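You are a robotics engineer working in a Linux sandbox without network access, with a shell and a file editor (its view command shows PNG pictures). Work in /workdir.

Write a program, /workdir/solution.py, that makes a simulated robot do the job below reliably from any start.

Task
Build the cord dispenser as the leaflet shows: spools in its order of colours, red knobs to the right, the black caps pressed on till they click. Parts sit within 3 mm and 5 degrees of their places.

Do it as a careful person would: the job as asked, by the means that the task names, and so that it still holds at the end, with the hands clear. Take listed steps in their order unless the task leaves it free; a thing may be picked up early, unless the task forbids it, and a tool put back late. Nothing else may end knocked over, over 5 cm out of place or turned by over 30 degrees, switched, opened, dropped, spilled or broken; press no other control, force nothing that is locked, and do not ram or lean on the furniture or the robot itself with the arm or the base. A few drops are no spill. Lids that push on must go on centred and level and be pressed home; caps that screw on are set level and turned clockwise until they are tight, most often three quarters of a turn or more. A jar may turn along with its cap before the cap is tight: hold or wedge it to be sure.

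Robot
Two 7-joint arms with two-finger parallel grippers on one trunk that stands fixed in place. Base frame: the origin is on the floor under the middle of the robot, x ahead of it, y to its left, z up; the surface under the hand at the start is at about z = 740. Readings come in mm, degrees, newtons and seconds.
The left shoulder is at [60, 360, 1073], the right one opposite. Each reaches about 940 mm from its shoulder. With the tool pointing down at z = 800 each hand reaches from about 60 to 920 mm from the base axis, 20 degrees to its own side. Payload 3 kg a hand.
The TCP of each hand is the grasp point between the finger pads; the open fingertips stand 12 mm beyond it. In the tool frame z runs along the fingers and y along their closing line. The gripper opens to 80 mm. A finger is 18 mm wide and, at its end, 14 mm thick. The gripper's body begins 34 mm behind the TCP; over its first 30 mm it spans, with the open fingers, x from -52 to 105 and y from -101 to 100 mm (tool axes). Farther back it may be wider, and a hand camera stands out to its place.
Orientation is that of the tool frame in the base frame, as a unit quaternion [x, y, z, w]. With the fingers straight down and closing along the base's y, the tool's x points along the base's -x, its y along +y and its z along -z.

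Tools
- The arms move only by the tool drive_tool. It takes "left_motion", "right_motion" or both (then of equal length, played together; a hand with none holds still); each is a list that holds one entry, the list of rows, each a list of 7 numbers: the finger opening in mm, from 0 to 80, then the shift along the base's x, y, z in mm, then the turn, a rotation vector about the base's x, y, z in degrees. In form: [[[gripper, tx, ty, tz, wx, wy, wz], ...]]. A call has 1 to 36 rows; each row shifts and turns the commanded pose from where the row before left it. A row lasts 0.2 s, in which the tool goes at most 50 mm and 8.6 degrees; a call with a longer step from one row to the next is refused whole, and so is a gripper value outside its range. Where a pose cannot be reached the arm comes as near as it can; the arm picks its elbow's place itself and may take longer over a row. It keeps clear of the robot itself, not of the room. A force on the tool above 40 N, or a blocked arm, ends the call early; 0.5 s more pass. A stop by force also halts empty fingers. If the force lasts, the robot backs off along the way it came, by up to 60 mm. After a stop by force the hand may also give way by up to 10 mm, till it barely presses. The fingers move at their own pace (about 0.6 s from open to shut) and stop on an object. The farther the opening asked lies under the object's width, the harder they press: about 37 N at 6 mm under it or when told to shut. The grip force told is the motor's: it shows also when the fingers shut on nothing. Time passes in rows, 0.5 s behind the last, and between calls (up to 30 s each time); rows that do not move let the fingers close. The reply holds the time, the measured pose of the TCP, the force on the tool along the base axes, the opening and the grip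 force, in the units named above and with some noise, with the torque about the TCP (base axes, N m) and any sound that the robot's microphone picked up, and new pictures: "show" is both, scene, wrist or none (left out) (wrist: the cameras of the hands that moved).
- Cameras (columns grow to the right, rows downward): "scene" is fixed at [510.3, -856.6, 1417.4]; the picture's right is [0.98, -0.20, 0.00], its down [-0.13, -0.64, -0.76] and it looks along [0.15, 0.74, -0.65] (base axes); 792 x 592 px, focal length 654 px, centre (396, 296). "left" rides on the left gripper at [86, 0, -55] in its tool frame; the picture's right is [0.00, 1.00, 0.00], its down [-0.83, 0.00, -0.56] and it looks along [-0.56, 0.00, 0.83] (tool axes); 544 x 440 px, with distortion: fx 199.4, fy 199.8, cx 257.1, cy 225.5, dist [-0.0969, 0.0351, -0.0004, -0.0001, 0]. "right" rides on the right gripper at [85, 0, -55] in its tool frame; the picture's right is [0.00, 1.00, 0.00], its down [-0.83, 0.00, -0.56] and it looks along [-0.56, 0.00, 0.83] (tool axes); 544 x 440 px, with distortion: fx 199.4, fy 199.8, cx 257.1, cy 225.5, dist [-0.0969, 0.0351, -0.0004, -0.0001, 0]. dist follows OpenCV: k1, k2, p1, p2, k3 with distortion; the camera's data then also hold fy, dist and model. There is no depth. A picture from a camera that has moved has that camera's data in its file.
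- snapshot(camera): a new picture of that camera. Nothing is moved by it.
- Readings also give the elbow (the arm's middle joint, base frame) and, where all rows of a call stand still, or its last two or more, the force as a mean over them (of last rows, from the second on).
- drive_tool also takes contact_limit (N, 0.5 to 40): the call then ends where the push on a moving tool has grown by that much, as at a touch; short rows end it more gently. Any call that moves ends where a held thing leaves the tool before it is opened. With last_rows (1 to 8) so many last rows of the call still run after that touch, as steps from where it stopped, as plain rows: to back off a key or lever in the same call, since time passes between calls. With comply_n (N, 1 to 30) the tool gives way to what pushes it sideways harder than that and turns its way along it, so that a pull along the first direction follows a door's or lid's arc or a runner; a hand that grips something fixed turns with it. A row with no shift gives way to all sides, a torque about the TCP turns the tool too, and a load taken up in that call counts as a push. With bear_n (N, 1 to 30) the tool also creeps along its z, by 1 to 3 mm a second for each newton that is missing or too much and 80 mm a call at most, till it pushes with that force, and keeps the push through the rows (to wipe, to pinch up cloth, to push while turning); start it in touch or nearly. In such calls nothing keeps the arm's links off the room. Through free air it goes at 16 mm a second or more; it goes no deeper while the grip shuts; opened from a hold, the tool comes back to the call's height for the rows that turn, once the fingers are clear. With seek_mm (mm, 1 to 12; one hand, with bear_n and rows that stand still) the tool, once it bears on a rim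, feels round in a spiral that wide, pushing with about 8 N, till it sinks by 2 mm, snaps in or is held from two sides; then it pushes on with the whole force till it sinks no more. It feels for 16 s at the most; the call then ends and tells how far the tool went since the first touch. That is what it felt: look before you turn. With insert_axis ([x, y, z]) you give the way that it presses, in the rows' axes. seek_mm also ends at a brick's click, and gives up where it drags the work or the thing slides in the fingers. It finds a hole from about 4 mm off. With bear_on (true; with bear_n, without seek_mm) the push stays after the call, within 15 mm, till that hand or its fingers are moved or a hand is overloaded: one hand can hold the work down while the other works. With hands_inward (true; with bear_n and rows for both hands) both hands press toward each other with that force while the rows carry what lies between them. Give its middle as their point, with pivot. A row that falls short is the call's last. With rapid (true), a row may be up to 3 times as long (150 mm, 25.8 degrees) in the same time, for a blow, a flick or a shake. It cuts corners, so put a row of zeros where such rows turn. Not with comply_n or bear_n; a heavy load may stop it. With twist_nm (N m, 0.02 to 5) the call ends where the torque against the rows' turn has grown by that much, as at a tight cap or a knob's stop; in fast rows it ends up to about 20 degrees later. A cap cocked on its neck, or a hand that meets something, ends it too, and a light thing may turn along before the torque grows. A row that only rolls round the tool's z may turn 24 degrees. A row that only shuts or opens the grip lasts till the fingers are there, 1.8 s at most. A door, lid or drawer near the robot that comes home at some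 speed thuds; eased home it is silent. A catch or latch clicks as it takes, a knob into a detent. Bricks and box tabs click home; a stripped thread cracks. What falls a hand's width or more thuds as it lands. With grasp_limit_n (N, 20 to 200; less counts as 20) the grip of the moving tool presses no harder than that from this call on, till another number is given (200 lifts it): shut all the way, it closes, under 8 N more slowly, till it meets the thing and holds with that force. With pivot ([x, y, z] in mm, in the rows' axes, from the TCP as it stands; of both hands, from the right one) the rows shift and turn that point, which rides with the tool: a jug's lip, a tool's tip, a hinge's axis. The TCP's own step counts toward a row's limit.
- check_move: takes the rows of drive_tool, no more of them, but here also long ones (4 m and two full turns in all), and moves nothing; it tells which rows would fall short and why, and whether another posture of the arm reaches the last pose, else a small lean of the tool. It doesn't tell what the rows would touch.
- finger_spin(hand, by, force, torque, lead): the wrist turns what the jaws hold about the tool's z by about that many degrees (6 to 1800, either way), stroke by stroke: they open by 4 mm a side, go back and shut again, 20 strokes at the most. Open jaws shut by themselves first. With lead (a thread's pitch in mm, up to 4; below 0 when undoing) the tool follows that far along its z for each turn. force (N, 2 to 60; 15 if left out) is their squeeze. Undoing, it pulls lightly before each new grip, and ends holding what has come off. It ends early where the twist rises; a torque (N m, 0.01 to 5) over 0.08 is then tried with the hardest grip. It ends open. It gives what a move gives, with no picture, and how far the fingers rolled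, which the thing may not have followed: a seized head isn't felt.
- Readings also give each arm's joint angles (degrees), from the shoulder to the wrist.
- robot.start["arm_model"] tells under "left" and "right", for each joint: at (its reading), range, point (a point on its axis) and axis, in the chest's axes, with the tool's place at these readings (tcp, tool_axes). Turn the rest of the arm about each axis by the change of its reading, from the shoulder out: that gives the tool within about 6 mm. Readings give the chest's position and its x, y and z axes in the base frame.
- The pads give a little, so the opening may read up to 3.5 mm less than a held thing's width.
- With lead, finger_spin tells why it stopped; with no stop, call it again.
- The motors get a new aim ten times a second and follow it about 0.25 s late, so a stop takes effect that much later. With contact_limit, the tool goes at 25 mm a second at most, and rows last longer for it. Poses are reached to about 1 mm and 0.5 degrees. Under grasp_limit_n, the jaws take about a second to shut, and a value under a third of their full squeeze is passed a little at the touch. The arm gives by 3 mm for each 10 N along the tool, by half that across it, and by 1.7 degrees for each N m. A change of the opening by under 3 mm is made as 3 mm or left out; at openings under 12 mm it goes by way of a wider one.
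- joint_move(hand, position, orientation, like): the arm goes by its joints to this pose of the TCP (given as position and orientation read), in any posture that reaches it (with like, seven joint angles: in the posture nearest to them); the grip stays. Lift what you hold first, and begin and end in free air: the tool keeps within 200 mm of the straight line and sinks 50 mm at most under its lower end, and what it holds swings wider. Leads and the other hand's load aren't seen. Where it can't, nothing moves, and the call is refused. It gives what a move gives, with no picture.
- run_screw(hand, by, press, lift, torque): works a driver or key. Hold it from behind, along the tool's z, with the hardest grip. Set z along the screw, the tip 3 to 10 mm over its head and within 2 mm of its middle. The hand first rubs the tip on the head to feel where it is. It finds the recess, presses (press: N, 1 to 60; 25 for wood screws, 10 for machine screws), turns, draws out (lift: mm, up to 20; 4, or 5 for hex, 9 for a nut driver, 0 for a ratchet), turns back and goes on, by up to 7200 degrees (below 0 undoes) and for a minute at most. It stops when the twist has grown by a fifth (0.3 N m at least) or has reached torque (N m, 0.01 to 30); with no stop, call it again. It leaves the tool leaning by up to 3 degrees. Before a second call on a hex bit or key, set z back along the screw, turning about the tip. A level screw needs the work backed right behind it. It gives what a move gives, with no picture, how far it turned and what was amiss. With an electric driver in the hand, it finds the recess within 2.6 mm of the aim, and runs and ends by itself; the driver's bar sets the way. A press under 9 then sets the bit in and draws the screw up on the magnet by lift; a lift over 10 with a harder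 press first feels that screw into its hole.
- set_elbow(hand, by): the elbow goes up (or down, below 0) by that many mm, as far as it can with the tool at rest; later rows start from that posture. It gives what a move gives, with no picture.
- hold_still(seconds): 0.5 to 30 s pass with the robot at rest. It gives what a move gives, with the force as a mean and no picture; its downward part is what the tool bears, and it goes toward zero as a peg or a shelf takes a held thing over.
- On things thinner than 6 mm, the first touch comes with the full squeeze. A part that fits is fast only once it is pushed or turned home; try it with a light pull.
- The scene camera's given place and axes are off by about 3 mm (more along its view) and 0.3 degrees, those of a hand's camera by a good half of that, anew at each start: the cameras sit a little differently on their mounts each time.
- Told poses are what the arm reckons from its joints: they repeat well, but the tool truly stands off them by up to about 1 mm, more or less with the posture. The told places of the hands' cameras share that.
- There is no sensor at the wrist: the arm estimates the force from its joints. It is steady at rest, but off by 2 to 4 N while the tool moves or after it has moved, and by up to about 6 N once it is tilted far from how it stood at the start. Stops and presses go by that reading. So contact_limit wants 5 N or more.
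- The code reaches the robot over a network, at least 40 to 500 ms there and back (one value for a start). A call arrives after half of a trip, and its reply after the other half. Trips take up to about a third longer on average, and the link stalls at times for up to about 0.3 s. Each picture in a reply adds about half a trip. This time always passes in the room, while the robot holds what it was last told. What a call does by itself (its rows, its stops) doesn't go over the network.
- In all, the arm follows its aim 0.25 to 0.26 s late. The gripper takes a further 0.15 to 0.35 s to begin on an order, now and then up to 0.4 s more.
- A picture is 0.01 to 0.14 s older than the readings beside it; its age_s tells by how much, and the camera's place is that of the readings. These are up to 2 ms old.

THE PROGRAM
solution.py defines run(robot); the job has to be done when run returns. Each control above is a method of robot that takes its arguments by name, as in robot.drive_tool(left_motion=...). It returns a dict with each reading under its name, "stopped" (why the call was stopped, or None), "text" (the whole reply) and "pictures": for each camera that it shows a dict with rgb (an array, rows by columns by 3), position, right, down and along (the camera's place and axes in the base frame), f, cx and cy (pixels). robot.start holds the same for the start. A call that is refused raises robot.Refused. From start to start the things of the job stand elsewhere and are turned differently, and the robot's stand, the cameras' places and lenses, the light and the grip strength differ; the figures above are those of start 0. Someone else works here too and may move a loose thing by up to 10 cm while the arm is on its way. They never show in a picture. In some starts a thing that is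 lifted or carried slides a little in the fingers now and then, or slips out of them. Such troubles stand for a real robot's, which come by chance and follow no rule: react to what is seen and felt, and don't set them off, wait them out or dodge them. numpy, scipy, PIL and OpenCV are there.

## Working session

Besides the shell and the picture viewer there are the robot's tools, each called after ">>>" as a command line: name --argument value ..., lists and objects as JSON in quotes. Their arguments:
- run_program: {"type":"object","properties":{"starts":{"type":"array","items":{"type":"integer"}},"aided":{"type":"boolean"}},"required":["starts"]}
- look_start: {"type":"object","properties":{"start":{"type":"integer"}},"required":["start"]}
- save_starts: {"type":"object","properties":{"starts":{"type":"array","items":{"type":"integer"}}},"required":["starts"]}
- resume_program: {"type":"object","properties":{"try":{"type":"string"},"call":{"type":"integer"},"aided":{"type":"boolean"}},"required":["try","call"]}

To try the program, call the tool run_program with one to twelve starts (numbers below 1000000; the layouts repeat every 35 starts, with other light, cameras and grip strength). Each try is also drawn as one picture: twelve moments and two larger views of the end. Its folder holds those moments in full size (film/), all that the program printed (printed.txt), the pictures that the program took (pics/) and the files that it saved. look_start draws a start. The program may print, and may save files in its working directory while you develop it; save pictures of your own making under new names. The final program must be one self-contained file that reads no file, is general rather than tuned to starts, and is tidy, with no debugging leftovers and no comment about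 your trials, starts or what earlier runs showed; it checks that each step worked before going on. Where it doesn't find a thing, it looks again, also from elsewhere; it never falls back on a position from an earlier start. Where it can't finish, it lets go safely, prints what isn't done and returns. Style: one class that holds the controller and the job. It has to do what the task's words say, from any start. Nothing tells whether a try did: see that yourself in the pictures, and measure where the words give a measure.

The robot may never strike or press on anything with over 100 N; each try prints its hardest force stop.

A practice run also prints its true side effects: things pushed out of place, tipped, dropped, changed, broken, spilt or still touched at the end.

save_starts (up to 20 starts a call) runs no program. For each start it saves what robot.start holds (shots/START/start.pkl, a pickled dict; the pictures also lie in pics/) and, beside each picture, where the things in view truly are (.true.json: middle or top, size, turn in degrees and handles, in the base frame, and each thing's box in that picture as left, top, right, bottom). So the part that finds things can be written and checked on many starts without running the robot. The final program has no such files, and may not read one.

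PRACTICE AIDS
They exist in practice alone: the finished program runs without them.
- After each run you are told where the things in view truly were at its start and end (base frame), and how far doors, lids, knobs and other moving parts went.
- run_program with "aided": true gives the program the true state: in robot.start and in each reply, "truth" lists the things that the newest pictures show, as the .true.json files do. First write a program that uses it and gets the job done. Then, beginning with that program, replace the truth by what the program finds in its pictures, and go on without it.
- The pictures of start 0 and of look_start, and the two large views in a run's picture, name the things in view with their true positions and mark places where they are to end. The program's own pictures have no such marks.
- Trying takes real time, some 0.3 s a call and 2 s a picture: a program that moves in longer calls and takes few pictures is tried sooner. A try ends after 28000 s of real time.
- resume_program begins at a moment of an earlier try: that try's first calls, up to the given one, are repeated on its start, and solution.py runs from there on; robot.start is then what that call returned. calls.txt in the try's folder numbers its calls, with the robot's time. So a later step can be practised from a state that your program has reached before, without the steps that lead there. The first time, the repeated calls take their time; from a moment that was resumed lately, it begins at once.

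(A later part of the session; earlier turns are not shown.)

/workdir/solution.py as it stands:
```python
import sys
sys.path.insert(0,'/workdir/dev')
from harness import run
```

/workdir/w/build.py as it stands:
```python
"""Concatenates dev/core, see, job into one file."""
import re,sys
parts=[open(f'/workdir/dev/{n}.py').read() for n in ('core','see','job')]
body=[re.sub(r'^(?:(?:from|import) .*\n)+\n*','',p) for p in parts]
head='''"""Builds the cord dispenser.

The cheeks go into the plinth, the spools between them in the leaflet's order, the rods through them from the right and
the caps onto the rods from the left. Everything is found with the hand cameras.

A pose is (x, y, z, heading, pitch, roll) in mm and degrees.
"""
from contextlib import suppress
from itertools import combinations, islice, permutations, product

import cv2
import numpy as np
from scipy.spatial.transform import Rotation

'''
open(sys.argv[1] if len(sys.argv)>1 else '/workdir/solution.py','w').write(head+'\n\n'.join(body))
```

```bash
cd /workdir/w; python3 build.py; python3 lint.py ../solution.py; awk 'length>120' ../solution.py | wc -l; wc -l ../solution.py; sed -n 1,420p ../solution.py
```

```text
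fields set()
undefined set()
0
2181 ../solution.py
"""Builds the cord dispenser.

The cheeks go into the plinth, the spools between them in the leaflet's order, the rods through them from the right and
the caps onto the rods from the left. Everything is found with the hand cameras.

A pose is (x, y, z, heading, pitch, roll) in mm and degrees.
"""
from contextlib import suppress
from itertools import combinations, islice, permutations, product

import cv2
import numpy as np
from scipy.spatial.transform import Rotation

HANDS = ("left", "right")
X, Y, Z = np.eye(3)
DOWN = np.diag([-1.0, 1.0, -1.0])

# The hand camera as it is meant to sit in the tool frame.
CAMERA_PLACE = np.array([85.0, 0.0, -55.0])
CAMERA_AXES = Rotation.from_euler("YZ", [-34.2, 90], degrees=True).as_matrix()
PALM_TINT = np.array([1.03, 1.0, 0.94])


class Record:
    """A plain bundle of named values."""

    def __init__(self, **values):
        self.__dict__.update(values)


# ---------------------------------------------------------------- geometry

def unit(v):
    return v / np.maximum(np.linalg.norm(v, axis=-1, keepdims=True), 1e-9)


def wrap(angle, period=360.0):
    return (angle + period / 2) % period - period / 2


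def turned(rotvec):
    return Rotation.from_rotvec(np.radians(rotvec)).as_matrix()


def axes_of(heading, pitch=0.0, roll=0.0):
    """Axes whose x points along heading and rises by pitch, rolled about the level heading."""
    (ch, cp, cr), (sh, sp, sr) = np.cos(np.radians([heading, pitch, roll])), np.sin(np.radians([heading, pitch, roll]))
    return (np.array([[ch, -sh, 0], [sh, ch, 0], [0, 0, 1]]) @ np.array([[1, 0, 0], [0, cr, -sr], [0, sr, cr]])
            @ np.array([[cp, 0, -sp], [0, 1, 0], [sp, 0, cp]]))


def pose_from(place, axes, near=0.0):
    """The pose (x, y, z, heading, pitch, roll) of a frame, its heading within half a turn of near."""
    level = np.hypot(axes[0, 1], axes[1, 1])
    if level > 1e-6:
        angles = np.arctan2([-axes[0, 1], axes[2, 0], axes[2, 1]], [axes[1, 1], axes[2, 2], level])
    else:
        angles = np.arctan2([axes[1, 0], 0, axes[2, 1]], [axes[0, 0], 1, 0])
    heading, pitch, roll = np.degrees(angles)
    return np.array([*place, near + wrap(heading - near), pitch, roll])


def pose_at(place, heading=0.0, pitch=0.0, roll=0.0):
    return np.array([*place, heading, pitch, roll], float)


def point_on(pose, local):
    return pose[:3] + np.asarray(local, float) @ axes_of(*pose[3:]).T


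def point_in(pose, point):
    return (np.asarray(point, float) - pose[:3]) @ axes_of(*pose[3:])


def compose(pose, local):
    return pose_from(point_on(pose, local[:3]), axes_of(*pose[3:]) @ axes_of(*local[3:]), pose[3] + local[3])


def relative(pose, other):
    return pose_from(point_in(pose, other[:3]), axes_of(*pose[3:]).T @ axes_of(*other[3:]), other[3] - pose[3])


def inverse(pose):
    return relative(pose, np.zeros(6))


def shifted(pose, shift):
    return pose + np.r_[shift, 0, 0, 0]


def distance(a, b):
    return np.linalg.norm(a[:3] - b[:3])


def angle_between(a, b):
    return np.degrees(np.arccos(np.clip((np.sum(axes_of(*a[3:]) * axes_of(*b[3:])) - 1) / 2, -1, 1)))


def blend(start, end, count):
    """So many poses from start to end, over which the lean and the twist about the leaning axis change evenly."""
    def split(pose):
        axes = axes_of(*pose[3:])
        lean = unit(np.cross(Z, axes[:, 2])) * np.degrees(np.arccos(min(axes[2, 2], 1)))
        return np.r_[pose[:3], lean, pose_from(pose[:3], turned(-lean) @ axes, pose[3])[3]]

    return np.array([pose_from(step[:3], turned(step[3:6]) @ axes_of(step[6]), step[6])
                     for step in np.linspace(split(start), split(end), count)])


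def boxes_at(pose, shape, margin=0.0):
    """A shape is a list of boxes (middle, half size). Placed at a pose, each becomes middle, axes and half size."""
    axes = axes_of(*pose[3:])
    return np.array([[pose[:3] + axes @ middle, *axes.T, np.add(half, margin)] for middle, half in shape])


def heights(boxes):
    """The lowest and the highest point of these placed boxes."""
    half = (np.abs(boxes[:, 1:4, 2]) * boxes[:, 4]).sum(1)
    return (boxes[:, 0, 2] - half).min(), (boxes[:, 0, 2] + half).max()


def overlap(these, those):
    """Whether any of these placed boxes cuts into any of those."""
    a, b = np.broadcast_arrays(these[:, None], those[None])
    across = np.cross(a[..., 1:4, None, :], b[..., None, 1:4, :]).reshape(*a.shape[:2], 9, 3)
    ways = np.concatenate([a[..., 1:4, :], b[..., 1:4, :], across], -2).swapaxes(-1, -2)
    gap = np.abs((a - b)[..., :1, :] @ ways) - sum(box[..., 4:, :] @ np.abs(box[..., 1:4, :] @ ways) for box in (a, b))
    return (gap.max(-1) < 1e-6).any()


# ----------------------------------------------------------------- cameras
# A hand's frame has x the way its camera faces, y along the closing line and z from the fingers to the wrist.

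def white_balance(picture):
    """Gains that take out a hand camera's colour cast, judged by the grey palm at the foot of its picture."""
    rgb = np.asarray(picture["rgb"])
    rows, columns = rgb.shape[:2]
    palm = np.median(rgb[-rows // 11:-5, columns // 4:-columns // 4].reshape(-1, 3), 0) + 1
    return np.clip(PALM_TINT * palm[1] / palm, 0.75, 1.33)


def make_view(picture, tcp, opening, mount, gains=1.0):
    told = Rotation.from_matrix(np.array([picture["right"], picture["down"], picture["along"]], float).T).as_matrix()
    rgb = (np.asarray(picture["rgb"]) * gains / 255).astype(np.float32)
    view = Record(
        rgb=rgb, light=cv2.GaussianBlur(rgb ** 2.2, (0, 0), 0.6),
        tcp=np.array(tcp, float), tool=told @ CAMERA_AXES.T, opening=opening, blocks=[], tints={},
        focal=np.array([picture["f"], picture.get("fy", picture["f"])]),
        centre=np.array([picture["cx"], picture["cy"]]), lens=np.array(picture.get("dist", np.zeros(5)), float))
    view.hand = pose_from(view.tcp, view.tool @ DOWN)
    return mounted(view, mount)


def mounted(view, mount):
    view.eye = view.tcp + view.tool @ (CAMERA_PLACE + mount[:3])
    view.axes = view.tool @ CAMERA_AXES @ turned(mount[3:])
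    return view


def project(view, points):
    q = (points - view.eye) @ view.axes
    depth = np.maximum(q[..., 2], 1.0)
    x, y = q[..., 0] / depth, q[..., 1] / depth
    r = np.minimum(x * x + y * y, 9.0)
    k1, k2, p1, p2, k3 = view.lens
    gain = 1 + r * (k1 + r * (k2 + r * k3))
    return np.stack([x * gain + 2 * p1 * x * y + p2 * (r + 2 * x * x),
                     y * gain + p1 * (r + 2 * y * y) + 2 * p2 * x * y], -1) * view.focal + view.centre


def ray_through(view, uv):
    (fx, fy), (cx, cy) = view.focal, view.centre
    matrix = np.array([[fx, 0, cx], [0, fy, cy], [0, 0, 1]])
    flat = cv2.undistortPointsIter(np.reshape(uv, (-1, 1, 2)).astype(float), matrix,
                                   view.lens, None, None, (cv2.TERM_CRITERIA_COUNT, 25, 0))[:, 0]
    return np.c_[flat, np.ones(len(flat))] @ view.axes.T


def ground(view, uv, level):
    """Where the rays through these pixels meet the given height."""
    rays = ray_through(view, uv)
    return view.eye + rays * ((level - view.eye[2]) / np.minimum(rays[:, 2:], -0.02))


def behind(eye, points, pose, half):
    """Whether a box stands between the eye and each point."""
    start = point_in(pose, eye)
    way = point_in(pose, points) - start
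    way = np.where(np.abs(way) < 1e-6, 1e-6, way)
    a, b = (-np.asarray(half) - start) / way, (np.asarray(half) - start) / way
    enter, leave = np.minimum(a, b).max(-1), np.maximum(a, b).min(-1)
    return (enter < leave) & (enter > 0) & (enter < 1)


def hand_screens(opening):
    """The boxes of the palm and the fingers that hide things from the hand's camera."""
    boxes = [((0, 0, 74), (28, 102, 41))]
    for side in (-1, 1):
        boxes += [((0, side * (opening / 2 + 8.6), -2), (11, 7.4, 11)),
                  ((0, side * (opening / 2 + 16), 22), (13, 12, 14))]
    return boxes


def in_sight(view, points):
    uv = project(view, points)
    seen = ((uv > 4) & (uv < np.array(view.rgb.shape[1::-1]) - 5)).all(-1)
    eye, local = point_in(view.hand, view.eye), point_in(view.hand, points)
    for middle, half in hand_screens(view.opening):
        seen &= ~behind(eye, local, pose_at(middle, 0), half)
    for pose, half in view.blocks:
        seen &= ~behind(view.eye, points, pose, half)
    return seen


def sample(image, uv):
    flat = uv.reshape(len(uv), -1, 2).astype(np.float32)
    values = cv2.remap(image, flat[..., 0], flat[..., 1], cv2.INTER_LINEAR, borderMode=cv2.BORDER_REPLICATE)
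    return values.reshape(uv.shape[:-1] + image.shape[2:])


# ------------------------------------------------------------ edge fitting
# An outline is an array of rows: point, tangent, outward way, sign of the outward change (0: any), whether it shows.

def edge(a, b, out, count, sign=1, shows=True, inset=0.04):
    a, b = np.array(a, float), np.array(b, float)
    rows = np.empty((count, 11))
    rows[:, :3] = a + (b - a) * np.linspace(inset, 1 - inset, count)[:, None]
    rows[:, 3:] = [*(b - a) / np.linalg.norm(b - a), *out, sign, shows]
    return rows


def arc(centre, u, v, radius, angles, out=None, sign=1, shows=True):
    c, s = np.cos(angles)[:, None], np.sin(angles)[:, None]
    rows = np.empty((len(angles), 11))
    rows[:, :3], rows[:, 3:6] = centre + radius * (c * u + s * v), c * v - s * u
    rows[:, 6:9] = c * u + s * v if out is None else out
    rows[:, 9], rows[:, 10] = sign, shows
    return rows


def placed(pose, parts):
    rows, axes = np.vstack(parts), axes_of(*pose[3:])
    rows[:, :9] = (rows[:, :9].reshape(-1, 3) @ axes.T).reshape(-1, 9)
    rows[:, :3] += pose[:3]
    return rows


def find_edges(view, image, outline, width, floor):
    """For each point of an outline the nearest clear edge across it: its place, normal and contrast."""
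    points = outline[:, :3]
    uv = project(view, points)
    along = unit(project(view, points + 0.5 * outline[:, 3:6]) - uv)
    normal = np.stack([-along[:, 1], along[:, 0]], 1)
    normal *= np.where(((project(view, points + 0.5 * outline[:, 6:9]) - uv) * normal).sum(1) < 0, -1, 1)[:, None]
    steps = np.arange(-width - 2, width + 2.01, 0.5)
    grid = (uv[:, None, None] + steps[None, :, None, None] * normal[:, None, None]
            + np.array([-1.2, 0, 1.2])[None, None, :, None] * along[:, None, None])
    profile = sample(image, grid).mean(2).reshape(len(uv), len(steps), -1)
    change = profile[:, 2:] - profile[:, :-2]
    sign = outline[:, 9:10]
    slope = np.where(sign == 0, np.sqrt((change ** 2).mean(2)), change.mean(2) * sign)
    contrast = slope / (np.abs(profile[:, 1:-1]).mean(2) + floor)
    steps = steps[1:-1]
    peak = np.zeros(slope.shape, bool)
    peak[:, 1:-1] = (slope[:, 1:-1] >= slope[:, :-2]) & (slope[:, 1:-1] > slope[:, 2:])
    merit = np.where(peak & (np.abs(steps) <= width), contrast * np.exp(-0.8 * (steps / width) ** 2), 0)
    row, best = np.arange(len(uv)), np.clip(merit.argmax(1), 1, len(steps) - 2)
    a, b, c = (slope[row, best + k] for k in (-1, 0, 1))
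    offset = steps[best] + np.clip(0.25 * (a - c) / np.minimum(a - 2 * b + c, -1e-9), -0.5, 0.5)
    return uv + offset[:, None] * normal, normal, np.where(merit[row, best] > 0, contrast[row, best], 0)


def fit(views, model, guess, spread, channel=None, widths=(8, 6, 4, 3, 2), swell=0.01):
    """Adjusts the numbers in guess, each within about its spread, until model(numbers, view) lies on the edges seen.

    The edges are sought in the light, or in a channel that runs from about 0 to 1. They may all lie some swell
    pixels outside or inside the outline. Gives the numbers and, for the worst view, the share of the outline that
    found an edge.
    """
    guess, spread = np.r_[guess, 0.0], np.r_[spread, swell]
    numbers, free = guess.copy(), np.flatnonzero(spread > 0)
    images = [channel(view) if channel else view.light for view in views]
    floor, weak = (0.7, 0.05) if channel else (0.015, 0.04)

    def misses(values):
        return [((project(view, model(values[:-1], view)[keep, :3]) - uv) * normal).sum(1) + values[-1]
                for view, (keep, uv, normal, _) in zip(views, found)]

    for width in widths:
        found = []
        for view, image in zip(views, images):
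            outline = model(numbers[:-1], view)
            keep = (outline[:, 10] > 1) | (outline[:, 10] > 0) & in_sight(view, outline[:, :3])
            if keep.sum() < 6:
                return guess[:-1], 0.0
            found.append((keep, *find_edges(view, image, outline[keep], width, floor)))
        trust = np.concatenate([np.clip(f[3] / weak - 0.5, 0, 2) / 2 for f in found])
        miss = np.concatenate(misses(numbers))
        slopes = np.stack([(np.concatenate(misses(numbers + 0.02 * step)) - miss) / 0.02
                           for step in np.eye(len(numbers))[free]], 1)
        for _ in range(4):
            weight = trust / (1 + (miss / max(0.3, width / 5)) ** 2) / 0.3 ** 2
            step = np.linalg.solve(slopes.T @ (slopes * weight[:, None]) + np.diag(spread[free] ** -2.0),
                                   slopes.T @ (weight * miss) + (numbers - guess)[free] / spread[free] ** 2)
            numbers[free] -= step
            miss = miss - slopes @ step
    return numbers[:-1], min(np.mean((np.abs(m) < 1.0) & (f[3] > weak)) for m, f in zip(misses(numbers), found))


# ---------------------------------------------------------------- outlines

PLINTH_HALF = np.array([91.8, 63.75])
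PLINTH_HEIGHT = 28.0
SLOT_X = 73.5
CHEEK_HALF = np.array([50.0, 4.5, 30.5])
CHEEK_FACE_GRID = np.array([(x, CHEEK_HALF[1], z) for x in range(-44, 45, 8) for z in range(-24, 25, 8)])
ROW_Y = 28.0
ROD_TIP = 179.0


def pad_outline(view):
    parts = []
    for side in (1, -1):
        inner, outer = side * (view.opening / 2 + 1), side * (view.opening / 2 + 9.4)
        parts += [edge((-8.75, inner, -9.57), (-8.75, outer, -9.57), -Z, 6, 1, 2, 0.2),
                  edge((-8.75, outer, -9.57), (-8.75, outer, 4.44), side * Y, 8, 1, 2, 0.15),
                  edge((-8.75, outer, 4.44), (10.93, outer, 4.44), side * Y, 8, 1, 2, 0.15),
                  edge((10.93, inner, 4.44), (10.93, outer, 4.44), X, 6, 1, 2, 0.2)]
    return placed(view.hand, parts)


def plinth_outline(pose, view, open_slots=()):
    """The plinth's frame lies in the middle of its top, x to the right and y to the back."""
    (a, b), low, eye = PLINTH_HALF, -25.8, point_in(pose, view.eye)
    parts = []
    for s in (1, -1):
        parts += [edge((-a, s * b, 0), (a, s * b, 0), s * Y, 30, 1, eye[1] * s < b - 3),
                  edge((-a, s * b, low), (a, s * b, low), s * Y - Z, 30, 1, eye[1] * s > b + 15),
                  edge((s * a, -b, 0), (s * a, b, 0), s * X, 24, 1, eye[0] * s < a - 3),
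                  edge((s * a, -b, low), (s * a, b, low), s * X - Z, 24, 1, eye[0] * s > a + 15)]
        for t in (1, -1):
            parts.append(edge((s * a, t * b, low + 2), (s * a, t * b, -2), s * X + t * Y, 5, 1,
                              (eye[0] * s > a) != (eye[1] * t > b)))
    for s in open_slots:
        inner, outer, half = s * 68.23, s * 80.5, 51.55
        parts += [edge((outer, -half, 0), (outer, half, 0), s * X, 16),
                  edge((inner, -half, 0), (inner, half, 0), -s * X, 16, 1, eye[0] * s > 38),
                  *(edge((inner, t * half, 0), (outer, t * half, 0), t * Y, 3) for t in (1, -1))]
    return placed(pose, parts)


def cheek_outline(pose, view, sunk=13.0):
    """A cheek's frame lies in its middle, x along it and y through it. What lies more than sunk lower is left out."""
    eye, parts = point_in(pose, view.eye), []
    for k, count in enumerate((20, 5, 12)):
        along, u, v = np.roll(np.eye(3), -k, 0)
        for one, two in product((u, -u), (v, -v)):
            corner, half = (one + two) * CHEEK_HALF, along * CHEEK_HALF
            facing = max((eye - corner) @ one, (eye - corner) @ two) > 20
            parts.append(edge(corner - half, corner + half, one + two, count, 0, facing, 0.8 / count))
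    for side in (1, -1):
        hole = (side * ROW_Y, np.copysign(CHEEK_HALF[1], eye[1]), 0.5)
        parts.append(arc(hole, X, Z, 4.0, np.arange(12) * np.pi / 6, None, 0, abs(unit(eye)[1]) > 0.4))
    outline = placed(pose, parts)
    outline[:, 10] *= outline[:, 2] > pose[2] - sunk
    return outline


def cylinder_outline(pose, view, half, radius, flange=0.0, sign=-1, count=10):
    """The outline of a cylinder along the x of pose, perhaps between flanges that stand so far above it."""
    eye = point_in(pose, view.eye)
    u = unit(eye * [0, 1, 1] + 1e-6 * Z)
    v = np.cross(X, u)
    rim = np.arccos(min(radius / (np.hypot(*eye[1:]) + 1e-6), 0.9))
    parts = []
    for s in (-1, 1):
        side, facing = np.cos(rim) * u + s * np.sin(rim) * v, eye[0] * s > half
        angles = np.linspace(-0.8, 0.8, 13) * rim + np.pi * (facing and not flange)
        parts += [edge(radius * side - half * X, radius * side + half * X, side, count, sign, inset=1.5 / count),
                  arc(s * half * X, u, v, radius + flange * facing, angles, s * X, sign)]
    return placed(pose, parts)


def spool_outline(pose, view):
    return cylinder_outline(pose, view, 15.6, 13.9, 0.8)


def button_outline(pose, view, sign=-1):
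    """The outline of a cap or of a rod's knob."""
    return cylinder_outline(pose, view, 8.4, 9.9, 0, sign)


def shaft_outline(pose, view, sign=-1):
    """A rod's frame lies in the middle of its knob, x toward its tip."""
    shaft = cylinder_outline(compose(pose, pose_at((100, 0, 0), 0)), view, 82, 3.3, 0, sign, 14)
    tip = cylinder_outline(compose(pose, pose_at((ROD_TIP - 3.7, 0, 0), 0)), view, 3, 3.1, 0, sign)
    return np.vstack([shaft[:14], shaft[27:41], tip[-13:]])


# ------------------------------------------------------------ finding things

TABLE = 740.0
BOARD_TOP = TABLE + 8
SPOOL_CRADLE_LEVEL = TABLE + 25.3
ROD_CRADLE_LEVEL = TABLE + 26.6
CAP_CRADLE_LEVEL = TABLE + 21.1
PLINTH_TOP = TABLE + PLINTH_HEIGHT
SPOOL_BOARD_HALF = np.array([82.0, 122.0])
ROD_BOARD_HALF = np.array([105.0, 122.0])
LEAFLET_X = 980.0
WORKPLACE = np.array([[440.0, -760.0], [1000.0, 400.0]])


def darkness(view):
    return -np.log(view.light.mean(2) + 0.01)


def warmth(view):
    return 3 * np.log((view.light[..., 0] + 0.01) / (view.light[..., 2] + 0.01))
```

```bash
cd /workdir; sed -n 420,880p solution.py
```

```text
    return 3 * np.log((view.light[..., 0] + 0.01) / (view.light[..., 2] + 0.01))


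def slope_map(views, channel, top, foot, grain):
    """The workplace from above: how the channel changes along x and y, no edge counting for more than a clear one.

    A thing that stands out in the channel shows its far edges at the height of its top and its near ones at its foot.
    """
    xs, ys = (np.arange(low, high, grain) for low, high in WORKPLACE.T)
    total, count = np.zeros((len(xs), len(ys), 2), np.float32), np.zeros((len(xs), len(ys), 1), np.float32)
    for view in views:
        image = channel(view).astype(np.float32)
        for level, side in ((top, 1), (foot, -1)):
            points = np.stack([*np.meshgrid(xs, ys, indexing="ij"), np.full((len(xs), len(ys)), level)], -1)
            slopes = np.stack(np.gradient(cv2.GaussianBlur(sample(image, project(view, points)), (0, 0), 1.0)), -1)
            back = unit(view.eye - points)
            seen = cv2.erode(in_sight(view, points).astype(np.uint8), np.ones((5, 5), np.uint8))
            weight = seen[..., None] * back[..., 2:] ** 4
            fits = side * (slopes * back[..., :2]).sum(-1, keepdims=True) > 0
            total += weight * fits * slopes / (np.linalg.norm(slopes, axis=-1, keepdims=True) + 0.08)
            count += weight / 2
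    return total / (count + 0.02)


def find_rectangles(views, half, channel, levels, headings, count=1, grain=2.0):
    """The tops of the slabs of this size that stand out most in the channel; levels are those of top and foot."""
    slopes = slope_map(views, channel, *levels, grain)
    reach = int(np.hypot(*half) / grain) + 3
    grid = np.stack(np.meshgrid(*[np.arange(-reach, reach + 1) * grain] * 2, indexing="ij"), -1)
    scores = []
    for heading in headings:
        inside = np.clip((half - np.abs(grid @ axes_of(heading)[:2, :2])).min(-1) / (2 * grain) + 0.5, 0, 1)
        scores.append(sum(cv2.filter2D(slopes[..., k], -1, np.gradient(inside, axis=k).astype(np.float32),
                                       borderType=cv2.BORDER_CONSTANT) for k in (0, 1)))
    scores, found = np.array(scores) * grain / (4 * half.sum()), []
    for _ in range(count):
        turn, i, j = np.unravel_index(scores.argmax(), scores.shape)
        found.append((pose_at((*WORKPLACE[0] + grain * np.array([i, j]), levels[0]), headings[turn]), scores.max()))
        scores[:, max(i - 8, 0):i + 9, max(j - 8, 0):j + 9] = -1
    return found


def find_table_edge(views, grain=2.0):
    """The table's near edge, as a pose on it whose x points into the table."""
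    slopes = slope_map(views, lambda view: warmth(view) - darkness(view) / 2, TABLE, TABLE, grain)[..., 0]
    ys, xs = np.arange(-500.0, 250.0, 5), np.arange(WORKPLACE[0, 0], 700, grain)
    lines = [(x, heading) for x in xs for heading in np.arange(-8, 8.1, 0.5)]
    cells = np.array([np.c_[ys, x - ys * np.tan(np.radians(heading))] for x, heading in lines])
    scores = sample(slopes, (cells - WORKPLACE[0, ::-1]) / grain).mean(1)
    x, heading = lines[scores.argmax()]
    return pose_at((x, 0, TABLE), heading)


# ---------------------------------------------------------- coloured things

# Hue, how far it may be off, and the least saturation.
TINTS = {"red": (0, 13, 0.48), "orange": (24, 8, 0.66), "yellow": (49, 9, 0.56),
         "green": (118, 30, 0.38), "blue": (224, 18, 0.45), "purple": (275, 20, 0.36)}


def ramp(values, width):
    return np.clip(values / width + 0.5, 0, 1)


def tinted(view, colour):
    """For each pixel how surely it has this colour, from 0 to 1. Jet is black without dark wood and warm shadows."""
    if colour not in view.tints:
        rgb = cv2.GaussianBlur(view.rgb, (0, 0), 0.7)
        hue, saturation, value = cv2.split(cv2.cvtColor(rgb, cv2.COLOR_RGB2HSV))
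        if colour == "black":
            value = value / cv2.blur(cv2.dilate(cv2.medianBlur(value, 5), np.ones((31, 31), np.uint8)), (41, 41))
            view.tints[colour] = ramp(0.36 + 0.26 * ramp(0.33 - saturation, 0.15) - value, 0.3)
        elif colour == "jet":
            black, cool = tinted(view, "black"), ramp(0.17 - (rgb[..., 0] - rgb[..., 2]) / (value + 0.02), 0.1)
            view.tints[colour] = np.minimum(black, cv2.dilate(black * cool, np.ones((3, 3), np.uint8)))
        else:
            middle, play, least = TINTS[colour]
            view.tints[colour] = (ramp(play - np.abs(wrap(hue - middle)), play) * ramp(saturation - least, 0.3)
                                  * ramp(value - 0.06, 0.04))
    return view.tints[colour]


def patches(view, colour):
    """The middle and the hull of each solid patch of this colour."""
    mask = cv2.morphologyEx((tinted(view, colour) > 0.45).astype(np.uint8), cv2.MORPH_OPEN, np.ones((2, 2), np.uint8))
    found = []
    for rim in cv2.findContours(mask, cv2.RETR_EXTERNAL, cv2.CHAIN_APPROX_NONE)[0]:
        hull, (left, top, width, height) = cv2.convexHull(rim)[:, 0], cv2.boundingRect(rim)
        inside = cv2.fillConvexPoly(np.zeros((height, width), np.uint8), hull - [left, top], 1) > 0
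        solid = mask[top:top + height, left:left + width][inside].mean() > (0.45 if colour in TINTS else 0.7)
        if solid and cv2.contourArea(hull) > 3:
            found.append((np.array(cv2.minAreaRect(hull)[0]) - 0.5, hull.astype(np.float32)))
    return found


def find_blobs(view, colour, level):
    """The place and the width of each patch of this colour, taken to lie at the given height."""
    blobs = []
    for middle, hull in patches(view, colour):
        place = ground(view, middle, level)[0]
        area = cv2.contourArea(ground(view, hull, level)[:, :2].astype(np.float32))
        if in_sight(view, place):
            blobs.append((place, np.sqrt(area * unit(view.eye - place)[2])))
    return blobs


def chroma(view, colour):
    """How strongly each pixel leans to this colour's hue; unlike tinted, it changes evenly across an edge."""
    red, green, blue = cv2.split(cv2.GaussianBlur(view.rgb, (0, 0), 0.6))
    hue = np.radians(TINTS[colour][0])
    lean = (red - (green + blue) / 2) * np.cos(hue) + 0.866 * (green - blue) * np.sin(hue)
    return (1.5 * lean / (np.maximum(np.maximum(red, green), blue) + 0.1)).astype(np.float32)


def redness(view):
    red, green, blue = cv2.split(cv2.GaussianBlur(view.rgb, (0, 0), 0.6))
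    return 1.2 * (red - 2 * green + blue) / (red + 0.25)


def rod_tint(view):
    """High on a red knob and on a steel shaft, which is cooler than the wood and the table round it."""
    return 2 * np.maximum(redness(view) - 0.15, 0) - np.minimum(warmth(view), 2.5) / 3


def shaft_heading(views, knob):
    """The way in which a shaft leads off from this place, and how clearly it does."""
    headings, scores = np.arange(-180.0, 180.0, 1.0), 0
    angles = np.radians(headings)
    along = np.stack([np.cos(angles), np.sin(angles), np.full(len(angles), -0.015)], 1)[:, None]
    line = knob + along * np.arange(16.0, 172.0, 4)[:, None]
    for view in views:
        image, aside = cv2.GaussianBlur(rod_tint(view), (0, 0), 1.0), 8 * unit(np.cross(along, view.eye - line))
        middle, one, other = (sample(image, project(view, line + k * aside)) for k in (0, 1, -1))
        stands_out = np.clip((middle - np.maximum(one, other)) / 0.1, 0, 1)
        scores = scores + (stands_out * in_sight(view, line)).mean(1) / len(views)
    return headings[scores.argmax()], scores.max()


def hollowness(view, cap, end):
    """How much darker than its rim the middle of this end of a cap is: near 0 at the closed end."""
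    turn = np.arange(24) * np.pi / 12
    discs = np.array([[(8.5 * end, r * np.cos(a), r * np.sin(a)) for a in turn] for r in (1.5, 3.0, 4.5, 6.0)])
    value = sample(view.rgb.max(2), project(view, point_on(cap, discs)))
    return 1 - np.percentile(value[:3], 15) / np.percentile(value[2:], 70)


def read_leaflet(view):
    """The colours of the back row and the front row, left to right, in the leaflet's view from above; and its y."""
    spots = {}
    for colour in TINTS:
        rays = np.array([ray_through(view, middle)[0] for middle, _ in patches(view, colour)]).reshape(-1, 3)
        upright = view.eye + rays * (LEAFLET_X - view.eye[0]) / np.maximum(rays[:, :1], 0.05)
        spots[colour] = (upright[:, 1:] * [-1, 1])[upright[:, 2] > TABLE - 20]
    if not all(map(len, spots.values())):
        return None
    grid = np.array([(column, row, 1) for row in (1, 0) for column in range(3)], float)
    orders, best = np.array(list(permutations(range(6)))), (0.12, None)
    for seed in spots["purple"]:
        near = [group[np.argsort(np.linalg.norm(group - seed, axis=1))[:count]]
                for group, count in zip(spots.values(), (3, 2, 2, 1, 1, 1))]
        for six in product(*near):
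            points = np.array(six)[orders]
            frames = np.linalg.pinv(grid) @ points
            across, up = frames[:, 0], frames[:, 1]
            square = (across[:, 0] > 4 * np.abs(across[:, 1])) & (up[:, 1] > 2 * np.abs(up[:, 0]))
            miss = np.where(square, np.abs(grid @ frames - points).max((1, 2)) / (np.abs(across[:, 0]) + 1e-6), 9)
            if miss.min() < best[0]:
                rows = np.array(list(spots))[orders[miss.argmin()]].reshape(2, 3).tolist()
                best = miss.min(), (rows, -np.mean(six, 0)[0])
    return best[1]


# ------------------------------------------------------------ measuring parts
# Each measure takes the views, the part and a guess of its pose, and gives its pose and how well that fits.

def best_of(fits):
    return max(fits, key=lambda result: result[1])


def blob_near(view, part, place):
    """The place of the patch of the part's colour and size that lies nearest to this place, at its height."""
    places = [spot for spot, width in find_blobs(view, part.colour, place[2]) if 0.6 < width / part.kind.blob < 1.35]
    return min(places, key=lambda spot: distance(spot, place), default=None)


def blob_centre(views, part, place):
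    """Where the views' rays to the part's patch meet."""
    spots = [blob_near(view, part, place) for view in views]
    if any(spot is None or distance(spot, place) > 35 for spot in spots):
        return None
    across = [np.eye(3) - np.outer(way, way) for way in (unit(spot - view.eye) for spot, view in zip(spots, views))]
    pull = sum(matrix @ spot for matrix, spot in zip(across, spots))
    return np.linalg.solve(sum(across) + 0.002 * np.eye(3), pull + 0.002 * place)


def measure_cylinder(views, part, guess, outline):
    centre = blob_centre(views, part, guess[:3])
    if centre is None:
        return guess, 0.0
    pitches, spread = ((0, 35, -35), [6, 6, 6, 25, 8, 0]) if len(views) > 1 else ((0,), [6, 6, 0, 25, 0, 0])
    turns = [guess[3:5], (0, 90), *product((0, 45, 90, 135), pitches)]
    return best_of(fit(views, outline, pose_at(centre, *turn), spread, lambda view: tinted(view, part.colour),
                       swell=0.7) for turn in turns)


def at_rest(pose):
    """A cylinder that is found nearly lying or nearly standing is just that."""
    way = axes_of(*pose[3:])[:, 0]
    heading, pitch = np.degrees([np.arctan2(way[1], way[0]), np.arcsin(np.clip(way[2], -1, 1))])
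    return pose_at(pose[:3], heading, 0 if abs(pitch) < 7 else np.copysign(90, pitch) if abs(pitch) > 80 else pitch)


def measure_spool(views, part, guess):
    pose, score = measure_cylinder(views, part, guess, spool_outline)
    pose = at_rest(pose)
    cradled = abs(pose[2] - SPOOL_CRADLE_LEVEL) < 4 and not pose[4]
    if cradled:
        pose[2] = SPOOL_CRADLE_LEVEL
    spread = [3, 3, 0 if cradled or len(views) == 1 else 3, 5, 0, 0]
    return fit(views, spool_outline, pose, spread, lambda view: chroma(view, part.colour), (4, 3, 2), 0.7)[0], score


def coverage(view, colour, pose, half, radius):
    """How much of the side of a cylinder here has this colour; None if too little of it is in sight."""
    eye = point_in(pose, view.eye)
    angles = np.arctan2(eye[2], eye[1]) + np.linspace(-1, 1, 9)
    points = point_on(pose, [(x, radius * np.cos(angle), radius * np.sin(angle))
                             for x, angle in product(np.linspace(-half, half, 9), angles)])
    points = points[in_sight(view, points)]
    return sample(tinted(view, colour), project(view, points)).mean() if len(points) > 45 else None


def measure_cap(views, part, guess):
    def refined(start, spread):
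        return fit(views, lambda pose, view: button_outline(pose, view, 1), start, spread, None, (4, 3, 2), 0.5)

    rough = measure_cylinder(views, part, guess, lambda pose, view: cylinder_outline(pose, view, 7.4, 9.6))
    start = at_rest(rough[0])
    fine = refined(start, [2, 2, 2, 6, 3, 0])
    if abs(start[2] - CAP_CRADLE_LEVEL) < 5 and (part.untouched or abs(guess[2] - CAP_CRADLE_LEVEL) < 0.5):
        pose, score = best_of(refined(pose_at((*start[:2], CAP_CRADLE_LEVEL), heading), [2, 2, 0, 6, 0, 0])
                              for heading in ([start[3]] if abs(start[4]) < 20 else range(0, 180, 15)))
        fine = best_of([fine, (pose, score + 0.12)])
    pose, score = fine if fine[1] > 0.6 else rough
    core = point_on(pose, 5 * np.vstack([np.eye(3), -np.eye(3)]))
    black = min(sample(tinted(view, "black"), project(view, core)).mean() for view in views)
    return at_rest(pose), score * min(black / 0.7, 1) * (rough[1] > 0)


def measure_knob(views, guess):
    return fit(views, button_outline, guess, [5, 5, 5 * (len(views) > 1), 0, 0, 0], redness, swell=0.5)


def on_line(rod, knob):
    """Whether a rod with its knob here has its tip in its holes."""
    if rod.goal is None:
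        return False
    x, y, z = point_in(rod.goal, knob)
    return -166 < x < 8 and abs(y) < 4 - x / 25 and -4 + x / 16 < z < 4


def measure_rod(views, part, guess):
    centre = blob_centre(views, part, guess[:3])
    if centre is None:
        return guess, 0.0
    knob, score = measure_knob(views, pose_at(centre, guess[3]))
    if on_line(part, knob[:3]):
        return measure_knob(views, pose_at(knob[:3], part.goal[3]))
    heading, clearness = shaft_heading(views, centre)
    knob, score = measure_knob(views, pose_at(centre, heading))
    pose, _ = best_of(fit(views, shaft_outline, knob + [0, 0, 0, 0, pitch, 0], [0, 0, 0, 3, 3, 0], rod_tint, swell=0.3)
                      for pitch in (0, -4, 4))
    if len(views) == 1 or abs(pose[2] - ROD_CRADLE_LEVEL) < 2 and abs(pose[4]) < 2:
        pose[[2, 4]] = ROD_CRADLE_LEVEL, 0
    return pose, score * (clearness > 0.35)


def find_holes(view, count=12):
    """The pixels of the small spots that are most clearly darker than light wood all round them."""
    red, _, blue = cv2.split(cv2.GaussianBlur(view.rgb, (0, 0), 0.9))
    rings = [cv2.circle(np.zeros((19, 19), np.uint8), (9, 9), radius, 1) for radius in (5, 8)]
    around = np.max([cv2.erode(red, ring) for ring in rings], 0)
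    depth = (1 - red / (around + 0.01)) * (around > 0.4 * np.median(red)) * (cv2.blur(red - 1.2 * blue, (15, 15)) > 0)
    depth = cv2.GaussianBlur(np.maximum(depth, 0), (0, 0), 1.5)
    rows, columns = np.nonzero((depth == cv2.dilate(depth, np.ones((9, 9), np.uint8))) & (depth > 0.04))
    return np.c_[columns, rows][np.argsort(-depth[rows, columns])[:count]]


def cheeks_by_holes(view):
    """The poses at which a cheek would show its holes at two of the view's dark spots."""
    levels = np.arange(TABLE + 4, TABLE + 75)
    for pair, pitch in product(combinations(ray_through(view, find_holes(view)), 2), (0, -12, 12)):
        rise = ROW_Y * np.sin(np.radians(pitch))
        ends = [view.eye + ray * ((levels + side * rise - view.eye[2]) / min(ray[2], -0.02))[:, None]
                for ray, side in zip(pair, (-1, 1))]
        miss = np.abs(np.linalg.norm(ends[1] - ends[0], axis=1) - 2 * ROW_Y)
        one, two = (end[miss.argmin()] for end in ends)
        heading = np.degrees(np.arctan2(*(two - one)[1::-1]))
        for roll in range(-90, 90, 10) if miss.min() < 1.5 else ():
            face = compose(pose_at((one + two) / 2, heading, pitch), pose_at((0, 0, 0), 0, 0, roll))
            pose = compose(face, pose_at(-np.copysign(CHEEK_HALF[1], point_in(face, view.eye)[1]) * Y))
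            lowest = heights(boxes_at(pose, CHEEK.shape))[0]
            if abs(unit(point_in(pose, view.eye))[1]) > 0.2 and -6 < lowest - TABLE < 50:
                yield pose


def cheek_support(views, pose, width):
    """The share of a cheek's outline with a clear edge within so many pixels, times that of its face of one hue."""
    shares = []
    for view in views:
        outline = cheek_outline(pose, view)
        outline = outline[(outline[:, 10] > 0) & in_sight(view, outline[:, :3])]
        face = point_on(pose, CHEEK_FACE_GRID * [1, np.sign(point_in(pose, view.eye)[1]), 1])
        face = face[in_sight(view, face) & (face[:, 2] > pose[2] - 13)]
        if len(outline) < 30 or len(face) < 10:
            continue
        hues = np.diff(np.log(sample(view.light, project(view, face)) + 0.01))
        plain = np.mean(np.abs(hues - np.median(hues, 0)).max(1) < 0.15)
        shares.append(plain * np.clip(find_edges(view, view.light, outline, width, 0.015)[2] / 0.08, 0, 1).mean())
    return sum(shares) / len(views)


def fit_cheek(views, start, spread):
    def changed(numbers):
        return pose_from(start[:3] + numbers[:3], axes_of(*numbers[3:]) @ axes_of(*start[3:]), start[3])

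    pose = changed(fit(views, lambda numbers, view: cheek_outline(changed(numbers), view), np.zeros(6), spread)[0])
    return pose, cheek_support(views, pose, 1.0)


def squared(pose):
    """A box that is found nearly square to the table is just that."""
    axes = axes_of(*pose[3:])
    nearest = np.abs(axes[2]).argmax()
    lean = np.degrees(np.cross(axes[:, nearest] * np.sign(axes[2, nearest]), Z))
    return pose_from(pose[:3], turned(lean) @ axes, pose[3]) if np.linalg.norm(lean) < 3 else pose


def seek_cheeks(views, known, poses, width, count):
    """Measures cheeks, other than the known ones, at the likeliest of these poses, right within so many pixels."""
    def new(pose):
        return all(distance(pose, taken) > 15 for taken in known)

    poses = sorted(filter(new, poses), key=lambda pose: -cheek_support(views, pose, width))[:count]
    fits = (fit_cheek(views, pose, [6] * 6) for pose in poses)
    return [(squared(pose), score - 0.05) for pose, score in fits if new(pose)]


def measure_cheek(views, guess, known):
    """Seeks a cheek at the guess, else lying anyhow where its holes show, else upright near the guess."""
    pose, score = best_of(fit_cheek(views, compose(guess, pose_at((0, aside, 0), turn)), [5, 5, 0, 3, 0, 0])
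                          for aside in (0, -5, 5) for turn in (0, -3, 3))
    fits = [(pose, score), *seek_cheeks(views, [], [pose], 2.5, 1)]
    if best_of(fits)[1] < 0.7:
        fits += seek_cheeks(views, known, [pose for view in views for pose in cheeks_by_holes(view)], 2.5, 10)
    if best_of(fits)[1] < 0.7:
        foot = pose_at((*guess[:2], TABLE), guess[3])
        grid = product((-20, 0, 20), range(-64, 65, 8), (31, 39, 64), range(-36, 37, 6))
        fits += seek_cheeks(views, known, [compose(foot, pose_at(place, turn)) for *place, turn in grid], 5, 15)
    return best_of(fits)


def tip_shows(view, rod):
    """How clearly a shaft shows just short of this rod's tip, and no longer just beyond it."""
    line = point_on(rod, np.outer(ROD_TIP + np.r_[-28:-3:3, 8:21:1.5], X))
    aside = 6.5 * unit(np.cross(axes_of(*rod[3:])[:, 0], view.eye - line))
    middle, *sides = (np.log(sample(view.light, project(view, line + k * aside)) + 0.01) for k in (0, 1, -1))
    stands_out = np.clip(np.linalg.norm(middle - sides, axis=2).min(0) / 0.4, 0, 1)
    seen = in_sight(view, line)
    shown = stands_out * seen
    return shown[:9].sum() / max(seen[:9].sum(), 5) - shown[9:].sum() / max(seen[9:].sum(), 3)


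def measure_slide(view, part, gripped):
    """How a held cheek or rod now sits in the fingers, in which it may have sunk and tipped since it was gripped."""
    down, view.blocks = -axes_of(*view.hand[3:])[2] * [1, 0, 1], []

    def held(sunk, tipped, ahead=0.0, aside=0.0, askew=0.0):
        return compose(pose_at(sunk * down + ahead * np.cross(Y, down) + aside * Y, askew, tipped), gripped)

    def model(numbers, view):
        pose = compose(view.hand, held(*numbers))
        if part.kind is CHEEK:
            return cheek_outline(pose, view, np.inf)
        return np.vstack([button_outline(pose, view, 0), shaft_outline(pose, view, 0)])

    def channel(view):
        return np.dstack([rod_tint(view), darkness(view) / 2])

    def likeliest(fits):
        return max(fits, key=lambda found: found[1] - 0.004 * np.abs(found[0][:2]).sum())

    if part.kind is CHEEK:
        (sunk, tipped, *_), score = likeliest(
            fit([view], model, [*start, 0, 0, 0], [3, 2, 0.5, 0.7, 0.5], None, (6, 4, 3, 2), 0.3)
            for start in product((0, 5, 10, 15, 20), (0, -6, 6)))
        return held(sunk * (abs(sunk) > 3.5), tipped * (abs(tipped) > 5)), score
    fits = [fit([view], model, [0, tipped, 0, 0, 0], [0.5, 2, 0.5, 0.7, 0.5], channel, (6, 4, 3, 2), 0.3)
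            for tipped in (0, -2, 2, 4, 7, 10, 13, 16)]
    (sunk, tipped, _, aside, askew), score = likeliest(
        (numbers, (score + tip_shows(view, compose(view.hand, held(*numbers)))) / 2) for numbers, score in fits)
    slid = abs(sunk + ROD_TIP * np.radians(tipped)) > 3
    return held(sunk * slid, tipped * slid, 0, aside, askew), score


# --------------------------------------------------------------------- parts

def grasp(place, heading, pitch, width, penalty=0.0, give=0.0):
    """A hand's pose in a part's frame, with the part's width between the pads and what the grasp is worth to avoid.

    A part that is gripped askew may turn in the shutting fingers and so become narrower by give.
    """
    return Record(pose=pose_at(place, heading, pitch), width=width, penalty=penalty, give=give)


def slanted(rise, heading, pitch, *rest):
    return grasp(axes_of(heading, pitch) @ (rise * Z), heading, pitch, *rest)


def over_cheek(along, pitch):
    """A grasp across the width of a cheek that lies flat, the fingertips just clear of the table."""
    rise = 12.3 * np.cos(np.radians(pitch)) + 9.3 * np.sin(np.radians(abs(pitch))) - 3.8
    pose = relative(pose_at((0, 0, 0), 0, 0, 90), pose_at((along, 0, rise), 0, pitch))
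    return Record(pose=pose, width=61, penalty=5 * (not along), give=0)


ROLLS = [axes_of(0, 0, roll) for roll in (*range(-8, 9, 2), *range(10, 351, 5))]

# turns leave a part looking the same; rests are the height, pitch and roll at which it stays put on the table.
SPOOL = Record(
    shape=[((0, 0, 0), (22, 14.5, 9)), ((0, 0, 0), (22, 9, 14.5))], blob=29, measure=measure_spool,
    rests=[(14.5, 0, 0), (22.3, 90, 0)],
    turns=np.array([flip @ roll for flip in (axes_of(0), axes_of(180)) for roll in ROLLS]),
    grasps=[slanted(7.5, 0, 0, 28, 0), slanted(4, 90, 0, 44, 12), *(slanted(9, 0, pitch, 28, 5) for pitch in (-20, 20)),
            *(slanted(7, 0, pitch, 28, 15) for pitch in (-90, -60, -45, -30, 30, 45, 60))],
    spare_grasps=[slanted(11, 90, 0, 44, 20), slanted(18, 0, -90, 28, 20),
                  *(grasp((x, 0, 9), 0, pitch, 28, 20) for x in (-13, 13) for pitch in (0, -25, 25)),
                  *(grasp((x, 0, 9), 0, 0, 29, 45) for x in (-22, 22))])
CAP = Record(
    shape=[((0, 0, 0), (9, 10, 10))], blob=19, measure=measure_cap, rests=[(10, 0, 0), (13.2, 30, 0), (13.2, -30, 0)],
    turns=np.array(ROLLS),
    grasps=[grasp((-1, 0, 8.3), 0, 0, 20), grasp((-1, 0, 8.3), 180, 0, 20, 15),
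            *(slanted(10, heading, pitch, 20, 10) for heading in (0, 180) for pitch in (-45, 45))],
    spare_grasps=[*(slanted(8.3, heading, 0, 18, 15) for heading in (-90, 90)),
                  *(slanted(9, heading, pitch, 20, 15) for heading in (0, 180) for pitch in (-90, -20, 20)),
                  *(slanted(9, heading, pitch, 26, 45, 8)
                    for heading in range(0, 360, 15) if heading % 90 for pitch in (0, -20))])
ROD = Record(
    shape=[((0, 0, 0), (9, 10, 10)), ((94, 0, 0), (85, 3.5, 3.5))], blob=19, measure=measure_rod, rests=[(10, -2.1, 0)],
    turns=np.array(ROLLS),
    grasps=[grasp((-7, 0, 3), 180, -50, 20), grasp((-7, 0, 3.5), 180, -42, 20, 25), grasp((0, 0, 5), 180, -10, 20, 40)],
    spare_grasps=[grasp((-5, 0, 7.5), 180, -50, 20), grasp((0, 0, 8), 0, 0, 20, 10),
                  *(grasp((x, 0, 7), heading, 0, 7, 10) for x in (45, 75, 105, 130) for heading in (0, 180))])
CHEEK = Record(
    shape=[((0, 0, 0), CHEEK_HALF)], rests=[(30.5, 0, 0), (50, 90, 0), (4.5, 0, 90)],
    turns=np.array([axes_of(heading, pitch) for heading in (0, 180) for pitch in (0, 180)]),
    grasps=[grasp((0, 0, 11), 0, 8, 9), grasp((0, 0, 15), 0, 20, 9, 5), grasp((0, 0, 29), 0, 0, 9, 40)],
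    spare_grasps=[grasp((28, 0, 14), 0, -45, 9, 30), grasp((-28, 0, 14), 0, 45, 9, 30),
                  *(grasp((x, 0, 22), 0, pitch, 9, 20) for x in (-30, 30) for pitch in (-20, 0, 20)),
                  *(over_cheek(x, pitch) for x, pitch in ((0, 0), (0, -20), (0, 20), (32, 0), (-32, 0), (-32, 20),
                                                          (32, -36), (32, -48)))])
```

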